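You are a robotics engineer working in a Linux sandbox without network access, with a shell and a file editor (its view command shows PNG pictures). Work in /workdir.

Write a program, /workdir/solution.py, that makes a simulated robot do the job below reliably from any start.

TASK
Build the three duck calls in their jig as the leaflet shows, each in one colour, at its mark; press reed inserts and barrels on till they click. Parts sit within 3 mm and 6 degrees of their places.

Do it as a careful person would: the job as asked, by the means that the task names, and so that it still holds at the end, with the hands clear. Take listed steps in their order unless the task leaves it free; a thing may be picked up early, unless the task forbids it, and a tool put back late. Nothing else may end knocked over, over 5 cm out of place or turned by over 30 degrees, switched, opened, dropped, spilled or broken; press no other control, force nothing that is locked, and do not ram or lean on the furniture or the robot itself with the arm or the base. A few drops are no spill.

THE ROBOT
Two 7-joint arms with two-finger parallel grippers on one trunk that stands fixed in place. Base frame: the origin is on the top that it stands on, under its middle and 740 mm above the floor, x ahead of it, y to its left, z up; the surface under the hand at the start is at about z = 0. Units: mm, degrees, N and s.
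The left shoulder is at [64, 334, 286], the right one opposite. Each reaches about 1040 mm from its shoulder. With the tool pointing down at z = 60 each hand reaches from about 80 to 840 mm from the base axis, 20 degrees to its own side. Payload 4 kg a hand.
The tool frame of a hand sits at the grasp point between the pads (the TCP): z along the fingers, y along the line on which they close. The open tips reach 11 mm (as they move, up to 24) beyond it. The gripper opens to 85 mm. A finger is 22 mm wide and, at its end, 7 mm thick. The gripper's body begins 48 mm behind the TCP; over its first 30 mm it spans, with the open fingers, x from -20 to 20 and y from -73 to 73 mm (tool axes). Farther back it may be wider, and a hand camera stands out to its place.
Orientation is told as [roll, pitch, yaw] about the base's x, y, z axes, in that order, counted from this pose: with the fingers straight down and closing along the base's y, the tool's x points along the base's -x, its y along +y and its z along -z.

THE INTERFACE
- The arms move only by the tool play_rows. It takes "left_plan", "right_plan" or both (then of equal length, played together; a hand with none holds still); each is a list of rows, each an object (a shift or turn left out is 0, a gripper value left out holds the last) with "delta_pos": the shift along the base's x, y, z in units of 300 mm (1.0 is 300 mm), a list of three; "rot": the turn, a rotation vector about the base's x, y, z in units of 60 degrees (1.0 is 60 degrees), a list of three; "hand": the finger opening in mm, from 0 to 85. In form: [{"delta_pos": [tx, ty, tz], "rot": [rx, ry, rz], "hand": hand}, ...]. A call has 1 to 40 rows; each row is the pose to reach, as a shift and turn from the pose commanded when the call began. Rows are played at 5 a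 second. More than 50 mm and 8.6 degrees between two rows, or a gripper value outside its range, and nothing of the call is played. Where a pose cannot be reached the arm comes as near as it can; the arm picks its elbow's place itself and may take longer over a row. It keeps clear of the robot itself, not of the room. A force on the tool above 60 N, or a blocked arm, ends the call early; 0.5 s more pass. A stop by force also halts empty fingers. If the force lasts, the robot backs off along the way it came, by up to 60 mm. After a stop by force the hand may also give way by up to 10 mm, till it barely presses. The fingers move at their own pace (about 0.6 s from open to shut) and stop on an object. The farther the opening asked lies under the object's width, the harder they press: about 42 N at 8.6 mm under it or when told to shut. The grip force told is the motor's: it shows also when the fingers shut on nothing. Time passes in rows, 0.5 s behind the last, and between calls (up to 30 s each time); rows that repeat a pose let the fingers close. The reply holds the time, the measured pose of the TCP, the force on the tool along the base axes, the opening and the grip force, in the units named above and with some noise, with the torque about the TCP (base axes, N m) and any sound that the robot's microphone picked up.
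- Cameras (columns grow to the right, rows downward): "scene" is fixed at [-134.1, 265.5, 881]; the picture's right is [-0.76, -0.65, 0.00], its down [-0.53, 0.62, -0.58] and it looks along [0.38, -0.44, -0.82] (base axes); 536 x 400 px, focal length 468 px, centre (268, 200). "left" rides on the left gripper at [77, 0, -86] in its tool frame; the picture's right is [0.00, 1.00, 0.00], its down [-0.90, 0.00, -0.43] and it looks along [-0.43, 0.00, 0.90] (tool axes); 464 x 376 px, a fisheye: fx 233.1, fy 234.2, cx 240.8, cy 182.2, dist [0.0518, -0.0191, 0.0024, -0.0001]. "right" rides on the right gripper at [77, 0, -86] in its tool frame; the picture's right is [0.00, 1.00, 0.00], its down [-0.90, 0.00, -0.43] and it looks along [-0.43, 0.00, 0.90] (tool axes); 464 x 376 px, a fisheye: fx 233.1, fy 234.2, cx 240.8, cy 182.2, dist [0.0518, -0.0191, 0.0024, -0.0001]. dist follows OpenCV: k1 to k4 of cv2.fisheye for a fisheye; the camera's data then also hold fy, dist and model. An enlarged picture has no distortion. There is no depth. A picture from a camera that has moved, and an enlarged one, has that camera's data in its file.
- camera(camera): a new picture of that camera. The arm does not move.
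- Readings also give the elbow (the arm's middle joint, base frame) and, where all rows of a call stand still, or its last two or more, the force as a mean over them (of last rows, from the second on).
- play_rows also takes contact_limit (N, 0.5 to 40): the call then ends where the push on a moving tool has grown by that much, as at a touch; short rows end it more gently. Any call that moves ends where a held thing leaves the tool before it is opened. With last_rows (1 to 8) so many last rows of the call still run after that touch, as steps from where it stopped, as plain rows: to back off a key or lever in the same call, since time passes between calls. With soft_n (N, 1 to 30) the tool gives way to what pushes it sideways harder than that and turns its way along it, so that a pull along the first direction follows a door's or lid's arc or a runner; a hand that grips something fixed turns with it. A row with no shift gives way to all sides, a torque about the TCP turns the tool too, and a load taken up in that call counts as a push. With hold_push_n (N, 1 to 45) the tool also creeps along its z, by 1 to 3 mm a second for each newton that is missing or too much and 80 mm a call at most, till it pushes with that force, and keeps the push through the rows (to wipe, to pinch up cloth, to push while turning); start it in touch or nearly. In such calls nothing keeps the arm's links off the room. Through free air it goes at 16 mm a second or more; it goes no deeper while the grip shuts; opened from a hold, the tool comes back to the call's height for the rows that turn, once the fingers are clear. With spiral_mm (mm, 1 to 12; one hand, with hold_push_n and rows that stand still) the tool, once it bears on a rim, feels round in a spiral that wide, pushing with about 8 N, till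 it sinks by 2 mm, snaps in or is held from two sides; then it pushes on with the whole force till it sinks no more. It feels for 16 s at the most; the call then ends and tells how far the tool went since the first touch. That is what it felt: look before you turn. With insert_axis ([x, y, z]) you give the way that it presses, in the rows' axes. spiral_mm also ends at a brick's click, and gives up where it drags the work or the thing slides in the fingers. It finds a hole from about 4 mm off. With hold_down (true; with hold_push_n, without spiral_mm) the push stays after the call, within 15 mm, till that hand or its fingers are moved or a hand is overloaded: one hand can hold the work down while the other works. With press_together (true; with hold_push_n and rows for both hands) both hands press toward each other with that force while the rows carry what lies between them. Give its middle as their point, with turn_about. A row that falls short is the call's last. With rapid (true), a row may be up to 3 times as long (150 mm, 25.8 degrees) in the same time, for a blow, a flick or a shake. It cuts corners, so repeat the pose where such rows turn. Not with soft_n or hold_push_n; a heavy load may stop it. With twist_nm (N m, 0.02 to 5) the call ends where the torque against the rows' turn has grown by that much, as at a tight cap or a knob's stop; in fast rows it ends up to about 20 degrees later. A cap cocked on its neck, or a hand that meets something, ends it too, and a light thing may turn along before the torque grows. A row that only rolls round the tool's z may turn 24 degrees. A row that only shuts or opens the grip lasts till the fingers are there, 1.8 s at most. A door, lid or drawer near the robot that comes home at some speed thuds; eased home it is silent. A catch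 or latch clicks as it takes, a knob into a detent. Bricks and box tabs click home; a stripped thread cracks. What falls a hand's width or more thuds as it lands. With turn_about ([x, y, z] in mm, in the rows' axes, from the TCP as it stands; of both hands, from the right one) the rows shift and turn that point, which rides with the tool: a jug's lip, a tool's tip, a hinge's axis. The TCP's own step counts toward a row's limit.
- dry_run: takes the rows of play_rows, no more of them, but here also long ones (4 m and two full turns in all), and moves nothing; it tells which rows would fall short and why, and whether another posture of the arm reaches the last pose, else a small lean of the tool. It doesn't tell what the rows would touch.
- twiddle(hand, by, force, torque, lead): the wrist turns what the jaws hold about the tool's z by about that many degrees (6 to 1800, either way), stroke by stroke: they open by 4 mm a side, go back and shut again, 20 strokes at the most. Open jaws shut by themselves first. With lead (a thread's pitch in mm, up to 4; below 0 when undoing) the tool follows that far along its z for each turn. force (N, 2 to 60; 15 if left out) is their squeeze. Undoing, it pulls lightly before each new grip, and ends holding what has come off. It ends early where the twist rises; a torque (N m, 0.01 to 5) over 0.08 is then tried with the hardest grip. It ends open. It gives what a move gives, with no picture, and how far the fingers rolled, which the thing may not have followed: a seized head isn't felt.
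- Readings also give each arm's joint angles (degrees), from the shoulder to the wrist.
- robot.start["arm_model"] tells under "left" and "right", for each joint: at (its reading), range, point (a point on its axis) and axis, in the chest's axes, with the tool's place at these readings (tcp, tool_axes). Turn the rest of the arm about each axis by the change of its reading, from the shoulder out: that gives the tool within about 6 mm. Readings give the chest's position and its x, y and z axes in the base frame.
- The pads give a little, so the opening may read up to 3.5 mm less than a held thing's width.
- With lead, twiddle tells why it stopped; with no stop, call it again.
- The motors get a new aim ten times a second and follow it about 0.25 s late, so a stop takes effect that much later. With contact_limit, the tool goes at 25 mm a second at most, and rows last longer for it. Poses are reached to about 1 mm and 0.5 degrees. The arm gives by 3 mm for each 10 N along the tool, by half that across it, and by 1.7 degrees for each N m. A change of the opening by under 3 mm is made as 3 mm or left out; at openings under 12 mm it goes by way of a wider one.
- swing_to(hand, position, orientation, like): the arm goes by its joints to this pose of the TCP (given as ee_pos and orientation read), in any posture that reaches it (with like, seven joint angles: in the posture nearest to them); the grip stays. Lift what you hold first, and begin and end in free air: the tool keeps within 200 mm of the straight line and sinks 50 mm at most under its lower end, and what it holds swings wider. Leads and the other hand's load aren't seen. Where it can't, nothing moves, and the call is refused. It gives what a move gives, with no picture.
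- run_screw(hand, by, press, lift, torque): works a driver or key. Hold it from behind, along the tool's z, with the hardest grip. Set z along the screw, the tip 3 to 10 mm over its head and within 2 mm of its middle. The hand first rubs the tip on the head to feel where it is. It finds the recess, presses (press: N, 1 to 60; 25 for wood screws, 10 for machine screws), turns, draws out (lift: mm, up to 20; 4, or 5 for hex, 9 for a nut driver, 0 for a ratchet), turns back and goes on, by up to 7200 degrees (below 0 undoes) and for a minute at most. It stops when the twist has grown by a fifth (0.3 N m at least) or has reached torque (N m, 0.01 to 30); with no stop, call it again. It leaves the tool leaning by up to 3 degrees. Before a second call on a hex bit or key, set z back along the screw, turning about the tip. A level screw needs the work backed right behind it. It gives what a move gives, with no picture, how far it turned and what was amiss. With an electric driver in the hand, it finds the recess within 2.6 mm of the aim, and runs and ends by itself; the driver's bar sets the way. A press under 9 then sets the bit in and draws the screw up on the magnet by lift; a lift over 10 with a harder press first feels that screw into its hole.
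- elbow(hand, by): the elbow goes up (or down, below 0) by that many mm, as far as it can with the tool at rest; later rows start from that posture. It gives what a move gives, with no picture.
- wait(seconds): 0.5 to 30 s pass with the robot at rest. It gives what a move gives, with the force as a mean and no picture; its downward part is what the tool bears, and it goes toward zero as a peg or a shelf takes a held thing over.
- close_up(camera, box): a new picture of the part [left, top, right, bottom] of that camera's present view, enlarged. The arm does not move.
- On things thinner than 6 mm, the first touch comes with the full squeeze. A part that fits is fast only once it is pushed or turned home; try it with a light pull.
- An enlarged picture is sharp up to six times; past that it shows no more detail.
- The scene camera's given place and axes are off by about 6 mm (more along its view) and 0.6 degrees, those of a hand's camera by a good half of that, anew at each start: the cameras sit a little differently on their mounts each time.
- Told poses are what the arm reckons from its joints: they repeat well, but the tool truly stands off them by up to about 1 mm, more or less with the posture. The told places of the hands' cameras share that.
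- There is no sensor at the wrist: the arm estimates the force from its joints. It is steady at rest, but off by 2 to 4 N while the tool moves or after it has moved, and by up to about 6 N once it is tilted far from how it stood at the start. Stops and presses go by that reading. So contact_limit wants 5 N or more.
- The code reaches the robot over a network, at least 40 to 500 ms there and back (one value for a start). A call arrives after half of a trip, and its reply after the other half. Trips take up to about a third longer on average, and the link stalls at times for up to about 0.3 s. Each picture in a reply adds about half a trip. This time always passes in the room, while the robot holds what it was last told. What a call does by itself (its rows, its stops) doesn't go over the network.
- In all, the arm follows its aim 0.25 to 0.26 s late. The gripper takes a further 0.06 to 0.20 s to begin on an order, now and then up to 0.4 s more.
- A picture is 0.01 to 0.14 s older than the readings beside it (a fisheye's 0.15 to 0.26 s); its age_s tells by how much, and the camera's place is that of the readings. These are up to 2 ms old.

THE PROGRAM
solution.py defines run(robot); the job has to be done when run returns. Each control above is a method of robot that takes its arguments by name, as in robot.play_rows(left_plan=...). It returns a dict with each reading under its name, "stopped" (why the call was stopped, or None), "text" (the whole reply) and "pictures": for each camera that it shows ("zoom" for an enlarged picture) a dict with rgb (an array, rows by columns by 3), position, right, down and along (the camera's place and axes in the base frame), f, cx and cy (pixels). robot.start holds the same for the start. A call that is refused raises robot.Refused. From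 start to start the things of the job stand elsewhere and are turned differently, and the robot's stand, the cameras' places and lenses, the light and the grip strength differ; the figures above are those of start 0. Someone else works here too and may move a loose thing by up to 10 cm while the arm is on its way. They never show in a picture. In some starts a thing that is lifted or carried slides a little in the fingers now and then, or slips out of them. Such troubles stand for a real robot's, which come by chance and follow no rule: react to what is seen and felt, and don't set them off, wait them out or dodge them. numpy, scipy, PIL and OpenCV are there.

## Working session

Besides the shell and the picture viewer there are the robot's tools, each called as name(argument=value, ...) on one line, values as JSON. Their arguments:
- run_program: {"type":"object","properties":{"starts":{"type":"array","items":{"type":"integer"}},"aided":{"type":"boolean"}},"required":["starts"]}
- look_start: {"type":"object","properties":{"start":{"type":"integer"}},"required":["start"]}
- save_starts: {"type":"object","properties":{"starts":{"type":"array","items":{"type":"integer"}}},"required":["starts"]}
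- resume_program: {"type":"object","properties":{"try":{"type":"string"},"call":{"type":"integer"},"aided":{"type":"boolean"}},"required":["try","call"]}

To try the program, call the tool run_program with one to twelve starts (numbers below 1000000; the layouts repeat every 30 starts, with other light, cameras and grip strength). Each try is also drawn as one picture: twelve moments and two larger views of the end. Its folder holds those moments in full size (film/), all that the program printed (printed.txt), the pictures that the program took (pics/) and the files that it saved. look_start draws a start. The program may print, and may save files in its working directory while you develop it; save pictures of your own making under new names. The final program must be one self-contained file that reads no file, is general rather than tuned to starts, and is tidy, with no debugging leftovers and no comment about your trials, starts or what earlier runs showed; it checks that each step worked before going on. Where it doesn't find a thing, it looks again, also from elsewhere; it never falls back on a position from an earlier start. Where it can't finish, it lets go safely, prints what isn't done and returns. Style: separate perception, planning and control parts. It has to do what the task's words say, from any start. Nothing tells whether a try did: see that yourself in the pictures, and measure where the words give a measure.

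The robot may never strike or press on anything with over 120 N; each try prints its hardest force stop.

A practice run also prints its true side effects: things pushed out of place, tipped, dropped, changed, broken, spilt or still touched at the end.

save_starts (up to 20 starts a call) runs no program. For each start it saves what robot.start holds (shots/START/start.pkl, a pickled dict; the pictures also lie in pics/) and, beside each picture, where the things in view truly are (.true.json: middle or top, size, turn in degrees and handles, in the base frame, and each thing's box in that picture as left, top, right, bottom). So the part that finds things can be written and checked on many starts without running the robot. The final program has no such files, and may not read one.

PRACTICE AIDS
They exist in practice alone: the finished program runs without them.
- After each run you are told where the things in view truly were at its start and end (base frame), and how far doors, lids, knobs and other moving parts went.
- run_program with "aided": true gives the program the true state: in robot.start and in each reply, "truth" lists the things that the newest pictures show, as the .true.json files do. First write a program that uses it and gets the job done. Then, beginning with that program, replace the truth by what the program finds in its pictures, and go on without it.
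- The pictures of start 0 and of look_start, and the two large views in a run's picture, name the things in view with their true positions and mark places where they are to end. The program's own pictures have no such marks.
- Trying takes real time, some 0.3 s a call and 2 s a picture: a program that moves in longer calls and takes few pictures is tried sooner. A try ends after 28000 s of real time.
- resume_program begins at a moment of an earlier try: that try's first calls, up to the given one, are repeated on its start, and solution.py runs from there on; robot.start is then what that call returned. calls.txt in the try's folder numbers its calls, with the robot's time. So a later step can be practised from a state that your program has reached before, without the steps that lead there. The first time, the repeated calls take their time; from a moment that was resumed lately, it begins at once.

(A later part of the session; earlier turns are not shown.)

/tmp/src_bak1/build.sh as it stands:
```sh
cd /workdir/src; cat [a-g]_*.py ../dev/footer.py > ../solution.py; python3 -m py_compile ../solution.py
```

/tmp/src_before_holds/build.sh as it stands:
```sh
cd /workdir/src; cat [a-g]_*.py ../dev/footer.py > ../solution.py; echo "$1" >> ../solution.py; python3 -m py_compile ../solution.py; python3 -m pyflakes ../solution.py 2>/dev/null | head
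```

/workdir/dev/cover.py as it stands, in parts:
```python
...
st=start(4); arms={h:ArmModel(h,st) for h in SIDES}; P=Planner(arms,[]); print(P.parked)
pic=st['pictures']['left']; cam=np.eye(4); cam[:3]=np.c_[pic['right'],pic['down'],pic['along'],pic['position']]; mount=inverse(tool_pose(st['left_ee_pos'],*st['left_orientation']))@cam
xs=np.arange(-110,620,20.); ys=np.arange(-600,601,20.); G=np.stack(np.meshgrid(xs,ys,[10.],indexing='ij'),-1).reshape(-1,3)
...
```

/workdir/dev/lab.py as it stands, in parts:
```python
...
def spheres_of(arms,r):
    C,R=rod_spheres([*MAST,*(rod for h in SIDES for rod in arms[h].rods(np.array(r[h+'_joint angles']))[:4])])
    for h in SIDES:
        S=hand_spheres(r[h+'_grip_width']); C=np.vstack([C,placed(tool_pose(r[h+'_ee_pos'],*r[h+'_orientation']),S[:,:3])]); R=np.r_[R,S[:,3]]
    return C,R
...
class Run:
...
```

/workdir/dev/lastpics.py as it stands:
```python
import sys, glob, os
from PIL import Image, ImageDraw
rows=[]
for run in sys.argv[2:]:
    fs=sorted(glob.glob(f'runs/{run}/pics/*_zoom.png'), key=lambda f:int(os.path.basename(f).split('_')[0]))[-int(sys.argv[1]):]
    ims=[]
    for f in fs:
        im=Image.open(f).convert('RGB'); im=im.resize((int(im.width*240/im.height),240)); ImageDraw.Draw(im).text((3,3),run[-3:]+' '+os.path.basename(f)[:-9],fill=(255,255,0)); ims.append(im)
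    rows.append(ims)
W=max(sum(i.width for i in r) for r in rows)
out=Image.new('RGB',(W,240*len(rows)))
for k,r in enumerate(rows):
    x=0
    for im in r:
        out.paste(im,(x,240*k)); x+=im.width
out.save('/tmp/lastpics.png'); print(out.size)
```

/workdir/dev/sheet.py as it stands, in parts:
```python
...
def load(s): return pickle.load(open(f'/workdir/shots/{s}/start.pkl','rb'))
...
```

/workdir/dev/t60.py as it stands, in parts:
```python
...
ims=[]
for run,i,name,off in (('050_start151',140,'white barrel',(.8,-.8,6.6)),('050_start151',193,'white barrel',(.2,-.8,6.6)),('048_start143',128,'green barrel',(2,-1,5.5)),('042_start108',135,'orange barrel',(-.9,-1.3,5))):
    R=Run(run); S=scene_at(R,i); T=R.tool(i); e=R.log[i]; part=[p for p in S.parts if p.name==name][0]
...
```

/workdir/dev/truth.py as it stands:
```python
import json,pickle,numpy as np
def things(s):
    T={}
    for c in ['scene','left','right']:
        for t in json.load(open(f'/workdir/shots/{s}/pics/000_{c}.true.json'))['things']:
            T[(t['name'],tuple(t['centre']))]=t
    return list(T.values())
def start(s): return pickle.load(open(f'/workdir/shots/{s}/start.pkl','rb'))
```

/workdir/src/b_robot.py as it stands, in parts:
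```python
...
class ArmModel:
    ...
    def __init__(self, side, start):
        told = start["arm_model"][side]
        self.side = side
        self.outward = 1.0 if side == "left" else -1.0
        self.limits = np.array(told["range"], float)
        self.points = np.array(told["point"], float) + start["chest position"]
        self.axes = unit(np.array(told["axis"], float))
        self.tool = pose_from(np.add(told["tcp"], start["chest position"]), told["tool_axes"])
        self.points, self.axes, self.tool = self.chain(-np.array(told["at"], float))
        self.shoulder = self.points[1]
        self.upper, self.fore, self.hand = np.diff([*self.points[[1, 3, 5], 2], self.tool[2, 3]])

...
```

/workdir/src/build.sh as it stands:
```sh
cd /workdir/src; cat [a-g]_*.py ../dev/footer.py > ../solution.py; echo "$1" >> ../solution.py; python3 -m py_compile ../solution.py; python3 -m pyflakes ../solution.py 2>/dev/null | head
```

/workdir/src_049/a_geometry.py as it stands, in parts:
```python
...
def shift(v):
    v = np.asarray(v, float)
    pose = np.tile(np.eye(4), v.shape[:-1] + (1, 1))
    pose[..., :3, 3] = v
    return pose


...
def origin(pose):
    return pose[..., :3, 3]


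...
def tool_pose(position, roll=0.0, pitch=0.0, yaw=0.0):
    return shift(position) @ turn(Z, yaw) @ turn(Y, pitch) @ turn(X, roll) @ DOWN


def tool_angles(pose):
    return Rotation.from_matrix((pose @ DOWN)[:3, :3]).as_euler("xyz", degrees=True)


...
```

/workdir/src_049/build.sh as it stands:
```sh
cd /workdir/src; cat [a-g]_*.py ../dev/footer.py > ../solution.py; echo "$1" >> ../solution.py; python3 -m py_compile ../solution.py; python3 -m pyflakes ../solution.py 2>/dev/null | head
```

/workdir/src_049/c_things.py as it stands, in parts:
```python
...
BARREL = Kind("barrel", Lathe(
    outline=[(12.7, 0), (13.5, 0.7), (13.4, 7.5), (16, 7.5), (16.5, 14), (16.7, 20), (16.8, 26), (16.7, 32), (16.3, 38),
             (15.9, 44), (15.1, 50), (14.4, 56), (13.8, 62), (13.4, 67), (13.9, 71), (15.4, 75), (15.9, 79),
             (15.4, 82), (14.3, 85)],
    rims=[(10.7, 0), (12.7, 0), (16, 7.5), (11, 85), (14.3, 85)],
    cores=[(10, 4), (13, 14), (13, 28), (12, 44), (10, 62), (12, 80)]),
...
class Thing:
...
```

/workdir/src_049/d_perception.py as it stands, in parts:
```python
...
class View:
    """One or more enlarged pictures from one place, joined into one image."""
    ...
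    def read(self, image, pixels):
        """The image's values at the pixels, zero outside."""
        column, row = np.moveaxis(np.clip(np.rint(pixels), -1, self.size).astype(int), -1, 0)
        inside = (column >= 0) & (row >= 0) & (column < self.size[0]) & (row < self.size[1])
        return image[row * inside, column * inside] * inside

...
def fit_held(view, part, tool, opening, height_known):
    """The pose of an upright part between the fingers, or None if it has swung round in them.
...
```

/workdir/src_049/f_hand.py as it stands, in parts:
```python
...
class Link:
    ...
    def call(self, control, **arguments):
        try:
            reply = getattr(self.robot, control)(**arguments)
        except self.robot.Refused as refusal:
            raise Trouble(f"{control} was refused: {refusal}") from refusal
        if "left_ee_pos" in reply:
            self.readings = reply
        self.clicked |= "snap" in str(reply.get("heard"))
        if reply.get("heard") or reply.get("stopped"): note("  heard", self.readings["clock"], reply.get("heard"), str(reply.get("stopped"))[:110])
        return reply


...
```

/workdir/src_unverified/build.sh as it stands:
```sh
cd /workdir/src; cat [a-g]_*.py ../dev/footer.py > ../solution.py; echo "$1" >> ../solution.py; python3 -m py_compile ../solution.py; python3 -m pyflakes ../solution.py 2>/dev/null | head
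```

View /tmp/callpics.png

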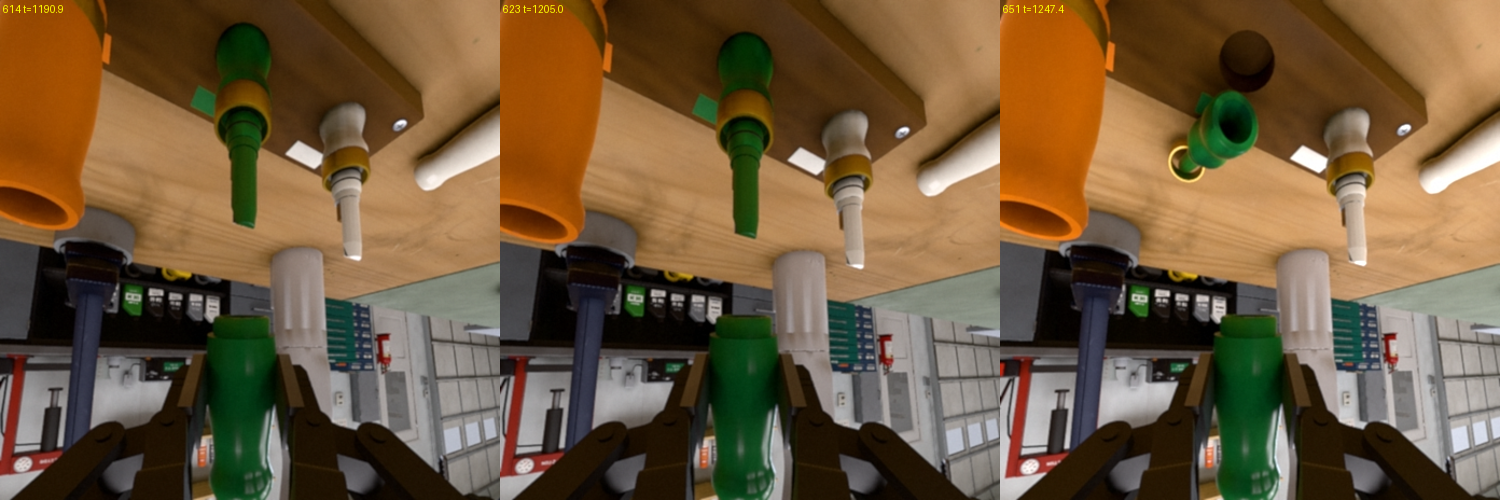

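```bash
cd /workdir; cat dev/mkresume.py; cat > solution.py <<'EOF'
import pickle
def run(robot):
    r = robot.camera(camera="right")
    pickle.dump((dict(robot.start), dict(r)), open('state.pkl', 'wb'))
    print({k: robot.start[k] for k in robot.start if k.startswith('right_') and 'joint' not in k})
    print([t for t in r['truth'] if 'green' in t['name']])
EOF
```

```text
"""mkresume.py RUN PIC: dev solution.py that continues the job with the scene logged at that picture"""
exec(open('/workdir/dev/lab.py').read())
import base64,zlib,subprocess
R=Run(sys.argv[1]); i=int(sys.argv[2]); e=R.log[i]
st={k:v for k,v in R.start.items() if k not in ('truth','text')}
st['pictures']={k:{**p,'rgb':np.zeros_like(p['rgb'])} for k,p in st['pictures'].items()}
blob=base64.b85encode(zlib.compress(pickle.dumps((st,{k:e[k] for k in ('things','parts','calls','sockets')},{h:(c.table,c.correction) for h,c in R.cams.items()})))).decode()
subprocess.run(['sh','/workdir/src/build.sh',sys.argv[3] if len(sys.argv)>3 else ''])
open('/workdir/solution.py','a').write(f'''
import base64, zlib
ST, E, CAMS = pickle.loads(zlib.decompress(base64.b85decode({blob!r})))
def _run(robot):
    class P:
        start = ST; Refused = robot.Refused
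        def __getattr__(s, k): return getattr(robot, k)
    J = Job(P()); S = J.scene; J.rig.link.call('wait', seconds=0.5)
    for h, c in J.rig.cameras.items(): c.table, c.correction = CAMS[h]
    T = dict(E['things']); S.leaflet = Thing('leaflet', LEAFLET, T['leaflet'], berth=8); S.jig = Thing('jig', JIG, T['jig']); S.sockets = E['sockets']
    for p, (pose, pr) in zip(S.parts, E['parts']): p.pose, p.pressed = pose, pr
    S.calls = {{c: [S.parts[k] for k in v] for c, v in E['calls'].items()}}; J.stocktaker.calibrated = True
    J.rig.park()
    for kind in KINDS:
        if J.waiting(kind): J.stage(kind)
    J.rig.park(); print({{c: len(v) for c, v in S.calls.items()}})
def run(robot):
    global RANDOM
    RANDOM = np.random.default_rng(1)
    try: _run(robot)
    except Exception: note(traceback.format_exc()); print(traceback.format_exc()[-200:])
    pickle.dump((ST, LOG), open('log.pkl', 'wb'))
''')
```

resume_program(try="054_start205", call=613, aided=true)

```text
start 205: the program ran to its end; ended at 1191 s after 1 calls; force stops 0; side effects: calls barrel1 is still touched; picture: runs/056_start205/film.png
truly, at the start (base frame, mm): orange call bell middle [142.0, 10.0, 37.0], turned -52.0 degrees; brass band middle [466.0, -77.0, 7.0], turned 7.0 degrees; green call bell middle [213.0, -50.0, 37.0], turned -96.0 degrees; brass band middle [435.0, -145.0, 7.0], turned -159.0 degrees; white call bell middle [448.0, 95.0, 37.0], turned 147.0 degrees; brass band middle [212.0, -168.0, 7.0], turned 5.0 degrees; orange reed insert middle [349.0, 186.0, 39.0], turned -86.0 degrees; orange call barrel middle [105.0, -61.0, 16.0], turned -6.0 degrees; green reed insert middle [345.0, 234.0, 39.0], turned -86.0 degrees; green call barrel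 middle [177.0, -271.0, 16.0], turned 97.0 degrees; white reed insert middle [342.0, 281.0, 39.0], turned -86.0 degrees; white call barrel middle [347.0, -269.0, 16.0], turned -173.0 degrees; reed block middle [345.0, 234.0, 10.0], turned -86.0 degrees; duck call set leaflet middle [612.0, -78.0, 133.0], turned -91.0 degrees
truly, at the end (base frame, mm): orange call bell middle [307.0, 21.0, 45.0], turned -52.0 degrees; brass band middle [307.0, 21.0, 63.0], turned 7.0 degrees; green call bell middle [307.0, -66.0, 45.0], turned -96.0 degrees; brass band middle [309.0, -150.0, 63.0], turned -160.0 degrees; white call bell middle [308.0, -150.0, 45.0], turned 146.0 degrees; brass band middle [307.0, -65.0, 63.0], turned 5.0 degrees; orange reed insert middle [307.0, 21.0, 95.0], turned -90.0 degrees; orange call barrel middle [308.0, 21.0, 105.0], turned 177.0 degrees; green reed insert middle [307.0, -66.0, 95.0], turned -90.0 degrees; green call barrel middle [303.0, -68.0, 219.0], turned 63.0 degrees; white reed insert middle [308.0, -150.0, 95.0], turned -90.0 degrees; white call barrel middle [347.0, -269.0, 16.0], turned -173.0 degrees; duck call set leaflet middle [612.0, -78.0, 133.0], turned -91.0 degrees; reed block middle [345.0, 234.0, 10.0], turned -86.0 degrees
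{'right_ee_pos': [190.0, -619.4, 379.9], 'right_orientation': [-0.1, -0.1, 60.1], 'right_wrist_force': [1.0, 0.6, -0.7], 'right_mean force': [1.07, 0.73, -0.7], 'right_ft_torque': [0.11, 0.21, 0.06], 'right_grip_width': 85.1, 'right_grasp_force': 0.1, 'right_elbow': [56.9, -335.0, 707.0]}
[{'name': 'green call bell', 'centre': [307.0, -66.0, 45.0], 'size': [32.0, 32.0, 74.0], 'yaw': -96.0, 'tilt': 0, 'foot_top_z': [8.0, 82.0]}, {'name': 'green reed insert', 'centre': [307.0, -66.0, 95.0], 'size': [16.0, 16.0, 70.0], 'yaw': -90.0, 'tilt': 0, 'foot_top_z': [60.0, 130.0]}, {'name': 'green call barrel', 'centre': [303.0, -68.0, 219.0], 'size': [34.0, 34.0, 85.0], 'yaw': 63.0, 'tilt': 14, 'foot_top_z': [172.0, 266.0]}]
```

```bash
cd /workdir; python3 dev/final.py >/dev/null; cat > dev/t63.py <<'EOF'
import glob,re,collections
rows=[]
for f in sorted(glob.glob('/workdir/runs/0[345]*/notes.txt')):
    cur=None
    for l in open(f):
        if l.startswith('=='):
            cur=dict(run=f.split('/')[3],kind=l.split()[2],act=l.split()[5],sw=[],low=[],pr=[],pic=[],held=[]); rows.append(cur)
        elif cur is None: continue
        elif l.startswith('swing'): cur['sw'].append([float(v) for v in l.split()[1:]])
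        elif l.startswith('held'): cur['held'].append(l.strip())
        elif l.startswith('lowered'): cur['low'].append(float(l.split('[')[1].split(']')[0].split()[2]))
        elif l.startswith('pressed'): cur['pr'].append((float(l.split('[')[1].split(']')[0].split()[2]),l.split()[-1]))
        elif l.startswith('pic') and ' hover ' in l: cur['pic'].append(int(l.split()[1]))
if __name__=='__main__':
  for k in ('bell','band','insert','barrel'):
    R=[r for r in rows if r['kind']==k and r['act']=='put_on' and r['sw']]
    print(k,len(R),'lowerings',sorted(collections.Counter(len(r['low']) for r in R).items()))
  R=[r for r in rows if r['kind']=='barrel' and r['act']=='put_on' and r['sw']]
  import numpy as np
  a=np.array([r['sw'][0] for r in R]); print('angle pct',np.percentile(a[:,2],[50,75,90,95,98]).round(1))
  for r in R:
    if len(r['low'])!=1 or r['sw'][0][2]>5: print(r['run'],r['pic'],r['sw'],r['pr'][:4])
EOF
python3 dev/t63.py; sed -n '/^def visible_edges/,/^def likeness/p' src/d_perception.py | head -120
```

```text
bell 226 lowerings [(0, 1), (1, 224), (4, 1)]
band 224 lowerings [(1, 224)]
insert 216 lowerings [(1, 215), (2, 1)]
barrel 231 lowerings [(0, 2), (1, 228), (3, 1)]
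angle pct [2.5 3.7 5.3 6.6 9.5]
034_start60 [196] [[0.46, 0.54, 5.46]] [(-0.56, 'True')]
034_start65 [187] [[0.57, 0.59, 6.66]] [(-0.57, 'True')]
035_start80 [139] [[0.53, 0.64, 9.39]] [(-0.71, 'True')]
035_start82 [142] [[0.49, 0.56, 7.03]] [(-0.4, 'True')]
035_start83 [126] [[0.6, 0.63, 7.69]] [(-0.9, 'True')]
035_start87 [137] [[0.59, 0.64, 5.01]] [(-1.24, 'True')]
035_start89 [196] [[0.62, 0.66, 6.51]] [(-2.39, 'True')]
036_start75 [112] [[0.19, 0.3, 108.31]] []
042_start102 [249, 250] [[0.59, 0.55, 4.8], [0.55, 0.6, 2.52]] [(23.73, 'False'), (25.44, 'False'), (0.46, 'True')]
042_start107 [138] [[0.38, 0.47, 11.05]] [(-1.44, 'True')]
042_start109 [126] [[0.64, 0.7, 6.1]] [(-0.55, 'True')]
042_start111 [126] [[0.59, 0.69, 5.54]] [(-0.33, 'True')]
042_start113 [126] [[0.49, 0.59, 9.64]] [(-0.13, 'True')]
043_start114 [128] [[0.53, 0.65, 5.01]] [(-0.45, 'True')]
043_start114 [139] [[0.46, 0.71, 5.72]] [(-5.07, 'True')]
043_start117 [695] [[0.62, 0.64, 5.66]] [(-0.95, 'True')]
043_start118 [191] [[0.53, 0.63, 7.28]] [(-0.46, 'True')]
043_start120 [250] [[0.54, 0.57, 7.1]] [(0.12, 'True')]
043_start121 [274, 275] [[0.49, 0.58, 13.59], [0.47, 0.65, 13.04]] [(16.47, 'False')]
043_start123 [126] [[0.59, 0.66, 8.06]] [(-0.78, 'True')]
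043_start123 [190] [[0.55, 0.64, 5.03]] [(-4.23, 'True')]
045_start130 [620] [[0.54, 0.66, 5.03]] [(-0.62, 'True')]
048_start134 [190] [[0.15, 0.39, 6.15]] []
048_start137 [141] [[0.59, 0.71, 5.3]] [(-0.75, 'True')]
048_start141 [187] [[0.65, 0.73, 5.86]] [(-0.17, 'True')]
048_start142 [131] [[0.53, 0.62, 6.59]] [(-0.6, 'True')]
050_start151 [361] [[0.57, 0.61, 5.7]] [(0.6, 'True')]
052_start143 [183] [[0.6, 0.65, 5.41]] [(-0.32, 'True')]
052_start151 [135] [[0.4, 0.47, 11.26]] [(-0.6, 'True')]
def visible_edges(view, thing, others):
    """A match whose pixels are where the view should show the thing's edges."""
    points, tangents = thing.shape.edges(local(thing.pose, origin(view.pose)))
    pixels = view.project(placed(thing.pose, points))
    along = unit(view.project(placed(thing.pose, points + 0.1 * tangents)) - pixels)
    keep = np.all([view.read(view.filled, pixels + step) for step in ((5, 5), (-5, -5))], axis=0)
    keep &= in_sight(view, thing, points, others)
    return Match(view, points[keep], pixels[keep], along[keep][:, ::-1] * (1, -1))


def edge_profiles(match, reach):
    """How sharply the image changes across each edge point, every half pixel out to the reach."""
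    across = np.arange(-reach - 0.5, reach + 0.6, 0.5)[None, :, None] * match.normals[:, None]
    profile = 0
    for slide in (-1.5, 0, 1.5):
        where = (match.pixels[:, None] + slide * match.normals[:, None, ::-1] * (1, -1) + across).astype(np.float32)
        profile = profile + cv2.remap(match.view.image, where[..., 0], where[..., 1], cv2.INTER_LINEAR) / 3
    rgb = np.exp(profile @ ((0.7, -0.3, -0.3), (0.1, 0.1, -0.9), (1, 1, 1))) * (0.65, 0.6, 0.35)
    level = np.linalg.norm(rgb.mean(1, keepdims=True), axis=2)
    return np.linalg.norm(rgb[:, 2:] - rgb[:, :-2], axis=2) / (level + 0.08)


def found_edges(match, reach):
    """The match with its pixels moved to the sharpest edge within reach; points without one are left out."""
    sharpness = edge_profiles(match, reach)
    offsets = np.arange(-reach, reach + 0.1, 0.5)
    rows = np.arange(len(sharpness))
    peak = np.clip(np.argmax(sharpness * np.exp(-0.5 * (offsets / reach) ** 2), 1), 1, len(offsets) - 2)
    before, top, after = (sharpness[rows, peak + i] for i in (-1, 0, 1))
    offset = offsets[peak] + 0.25 * (before - after) / np.minimum(before - 2 * top + after, -1e-6)
    keep = (top > 0.022) & (top >= before) & (top >= after)
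    return Match(match.view, match.points[keep], (match.pixels + offset[:, None] * match.normals)[keep], match.normals[keep])


def fit(views, thing, spread, others=(), frame=None):
    """Move a thing till its edges lie on those in the views.

    spread tells how far it may be off: three shifts and three turns, in the frame (the base's axes
    at its middle, if none). Returns its pose, the share of its edges that were found, and the matches.
    """
    frame = shift(thing.middle) if frame is None else frame
    spread = np.asarray(spread, float)
    free = np.eye(6)[spread > 0] * spread
    random = np.random.default_rng(0)

    def pose_at(x):
        step = x @ free
        return frame @ shift(step[:3]) @ twist(step[3:]) @ inverse(frame) @ thing.pose

    def expected(x):
        trial = thing.at(pose_at(x))
        return [match for match in (visible_edges(view, trial, others) for view in views) if len(match.points) > 8]

    def errors(x, matches):
        return np.concatenate([match.errors(pose_at(x)) for match in matches])

    x = np.zeros(len(free))
    for scale in (1.0, 0.3):
        matches = expected(x)
        if not matches:
            return thing.pose, 0.0, []
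        slopes = np.array([errors(x + 0.05 * step, matches) for step in np.eye(len(x))]) / 0.05
        reach = int(np.clip(2.5 * scale * np.linalg.norm(slopes, axis=0).max(), 4, 70))
        sharpness = np.vstack([edge_profiles(match, reach) for match in matches])
        sharpness = sharpness / (sharpness + 0.07)
        elite, width = np.zeros((1, len(x))), scale
        for _ in range(5):
            trials = elite[random.integers(len(elite), size=1500)] + random.normal(size=(1500, len(x))) * width
            trials[:len(elite)] = elite
            blurred = cv2.GaussianBlur(sharpness, (0, 1), max(1.0, 0.25 * reach * width / scale))
            columns = np.clip(np.rint(2 * (trials @ slopes + reach)), 0, 4 * reach).astype(int)
            merit = blurred[np.arange(len(blurred)), columns].mean(1) - 0.002 * ((x + trials) ** 2).sum(1)
            elite, width = trials[np.argsort(-merit)[:40]], width * 0.5
        x = x + elite[0]
    for reach in (3, 2):
        wanted = expected(x)
        matches = [found_edges(match, reach) for match in wanted]
        if sum(len(match.points) for match in matches) < 12:
            return thing.pose, 0.0, []
        x = least_squares(lambda x: np.r_[errors(x, matches), np.repeat(x * 0.35, 16)], x,
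                          loss="soft_l1", f_scale=0.5, max_nfev=8).x
    count = max(sum(len(match.points) for match in wanted), 50 * len(views))
    return pose_at(x), (np.abs(errors(x, matches)) < 1).sum() / count, matches


def edge_support(views, thing, spread, others):
    """The share of a thing's edges that is found in the three views that show it best."""
    return sum(sorted(fit([view], thing, spread, others)[1] for view in views)[-3:]) / min(3, len(views))


def fit_held(view, part, tool, opening, height_known):
    """The pose of an upright part between the fingers, or None if it has swung round in them.

    One view hardly tells a part that sits further back from one that has slid down. So small
    differences are taken for the former and large ones for the latter, unless a touch has told its height.
    """
    views, tip, half = [view.unmasked()], fingertip(opening), opening / 2
    hand = [Thing("hand", Box(*corners), tool) for corners in (
        ((-10, half + 2.5, tip - 60), (10, half + 20, tip - 1)), ((-10, -half - 20, tip - 60), (10, -half - 2.5, tip - 1)),
        ((-19, -40, -80), (19, 40, -47)))]
    pads = shift(origin(tool) + (tip - 8) * axis_of(tool)) @ level_axes(tool)
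    if height_known:
        starts = [(x * pads[:3, 0], (1.5, 0.3, 0.2, 0, 0.5, 0)) for x in (0, -3, 3, -6, 6)]
    else:
        starts = [(0 * Z, (0.8, 0.3, 0.2, 0, 0.3, 0)), *((z * Z, (0.25, 0.3, 1.3, 0, 0.3, 0)) for z in (-2.5, -5, -8))]
    found, upright = [], 0.0
    for offset, spread in starts:
        pose, share, _ = fit(views, part.at(shift(offset) @ part.pose), spread, hand, pads)
        aside, _, up = np.abs(origin(pose - part.pose) @ pads[:3, :3])
        found.append((share - (0.01 * aside if height_known else 0.04 * aside ** 2 + min(0.05 * up, 0.1)), pose))
        upright = max(upright, share)
    note("held", *[f"{s:.2f}{(origin(p - part.pose) @ pads[:3, :3]).round(1)}" for s, p in found])
    swings = pads @ turn(Y, np.arange(-105, 106, 15.0)) @ inverse(pads) @ part.pose
    fits = [fit(views, part.at(pose), (0.8, 0.3, 1.3, 0, 5, 0), hand, pads) for pose in swings]
    share, pose = best_of((share, pose) for pose, share, _ in fits)
    note("swing", upright, share, angle_between(axis_of(pose), Z))
    swung = share > upright + 0.1 and angle_between(axis_of(pose), Z) > 12
    return None if swung or upright < 0.24 else best_of(found)[1]
```

```bash
cd /workdir; cat > dev/t64.py <<'EOF'
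exec(open('/workdir/dev/lab.py').read())
from PIL import Image
R=Run('055_start205'); st,_=pickle.load(open('/workdir/runs/056_start205/state.pkl','rb'))
T0=tool_pose(st['left_ee_pos'],*st['left_orientation']); print(origin(T0),tool_angles(T0),st['left_grip_width'])
cam=R.cams['left']
def pic(n):
    j=json.load(open(f'/workdir/runs/054_start205/pics/{n}_zoom.json')); j['rgb']=np.array(Image.open(f'/workdir/runs/054_start205/pics/{n}_zoom.png').convert('RGB')); return j
p0=pic(667); part0=shift((308,-65.3,176))
for n in (667,677,705):
    p=pic(n); d=shift(np.subtract(p['position'],p0['position'])); T=d@T0
    v=View(cam,T,[p],spheres_of(R.arms,st))
    part=Thing('green barrel',BARREL.shape,d@part0,BARREL,'green')
    r=fit_held(v,part,T,st['left_grip_width'],False); print(n,None if r is None else origin(r-part.pose))
EOF
python3 dev/t64.py
```

```text
[318.3 -58.1 215.3] [  -0.3  -54.7 -149.3] 32.9
held 0.31[ 0.2 -0.9 -0. ] 0.25[ 0.1 -1.3 -5.1] 0.20[ 0.  -1.4 -5.1] 0.22[ 0.1 -1.1 -7. ]
swing 0.35 0.43 23.75
667 [-0.66  0.65 -0.01]
held 0.33[ 0.  -1.   0.1] 0.17[ 0.  -1.4 -4.9] 0.18[-0.  -0.3 -5.6] 0.15[-0.  -0.2 -5.6]
swing 0.33 0.42 0.42
677 [-0.53  0.84  0.1 ]
held 0.37[ 0.6 -1.   0. ] 0.21[ 0.1 -0.9 -5. ] 0.21[ 0.1 -0.9 -5.2] 0.25[ 0.1 -0.9 -6.1]
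swing 0.38 0.45 2.22
705 [-1.04  0.5   0.  ]
```

```bash
cd /workdir; ls; ls dev | head -100; wc -l src/*.py; cmp solution.py dev/clean_053.py && echo same; python3 dev/lastpics.py 6 054_start206 2>&1 | tail -3
```

```text
__pycache__
dev
pics
runs
shots
solution.py
src
src_049
start0
view
base.py
callpics.py
clean_038.py
clean_048.py
clean_049.py
clean_053.py
collect.py
cover.py
ctl.py
e1.py
e60.py
e61.py
e62.py
e63.py
e_ins.py
ed.py
exp.sh
feat.py
final.py
fit0.py
footer.py
h1.py
h2.py
held.py
jig0.py
jig4.pkl
jigfit.py
jigfit2.py
jigs.json
kin0.py
lab.py
last.py
lastpics.py
maps.py
mkresume.py
mont.py
p1.py
p2.py
p3.py
p4.py
p5.py
p6.py
plantest.py
prof.py
res.py
sheet.py
summ.py
t1.py
t10.py
t11.py
t12.py
t13.py
t14.py
t15.py
t16.py
t17.py
t18.py
t19.py
t2.py
t20.py
t21.py
t22.py
t23.py
t24.py
t25.py
t26.py
t27.py
t28.py
t29.py
t3.py
t30.py
t31.py
t4.py
t40.py
t41.py
t42.py
t43.py
t44.py
t45.py
t46.py
t47.py
t48.py
t49.py
t5.py
t50.py
t51.py
t52.py
t53.py
t54.py
t55.py
t56.py
t6.py
t60.py
t61.py
t62.py
t63.py
t64.py
t7.py
t8.py
t9.py
   137 src/a_geometry.py
   143 src/b_robot.py
   317 src/c_things.py
   735 src/d_perception.py
   313 src/e_planning.py
   112 src/f_hand.py
   555 src/g_job.py
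  2312 total
same
(1440, 240)
```

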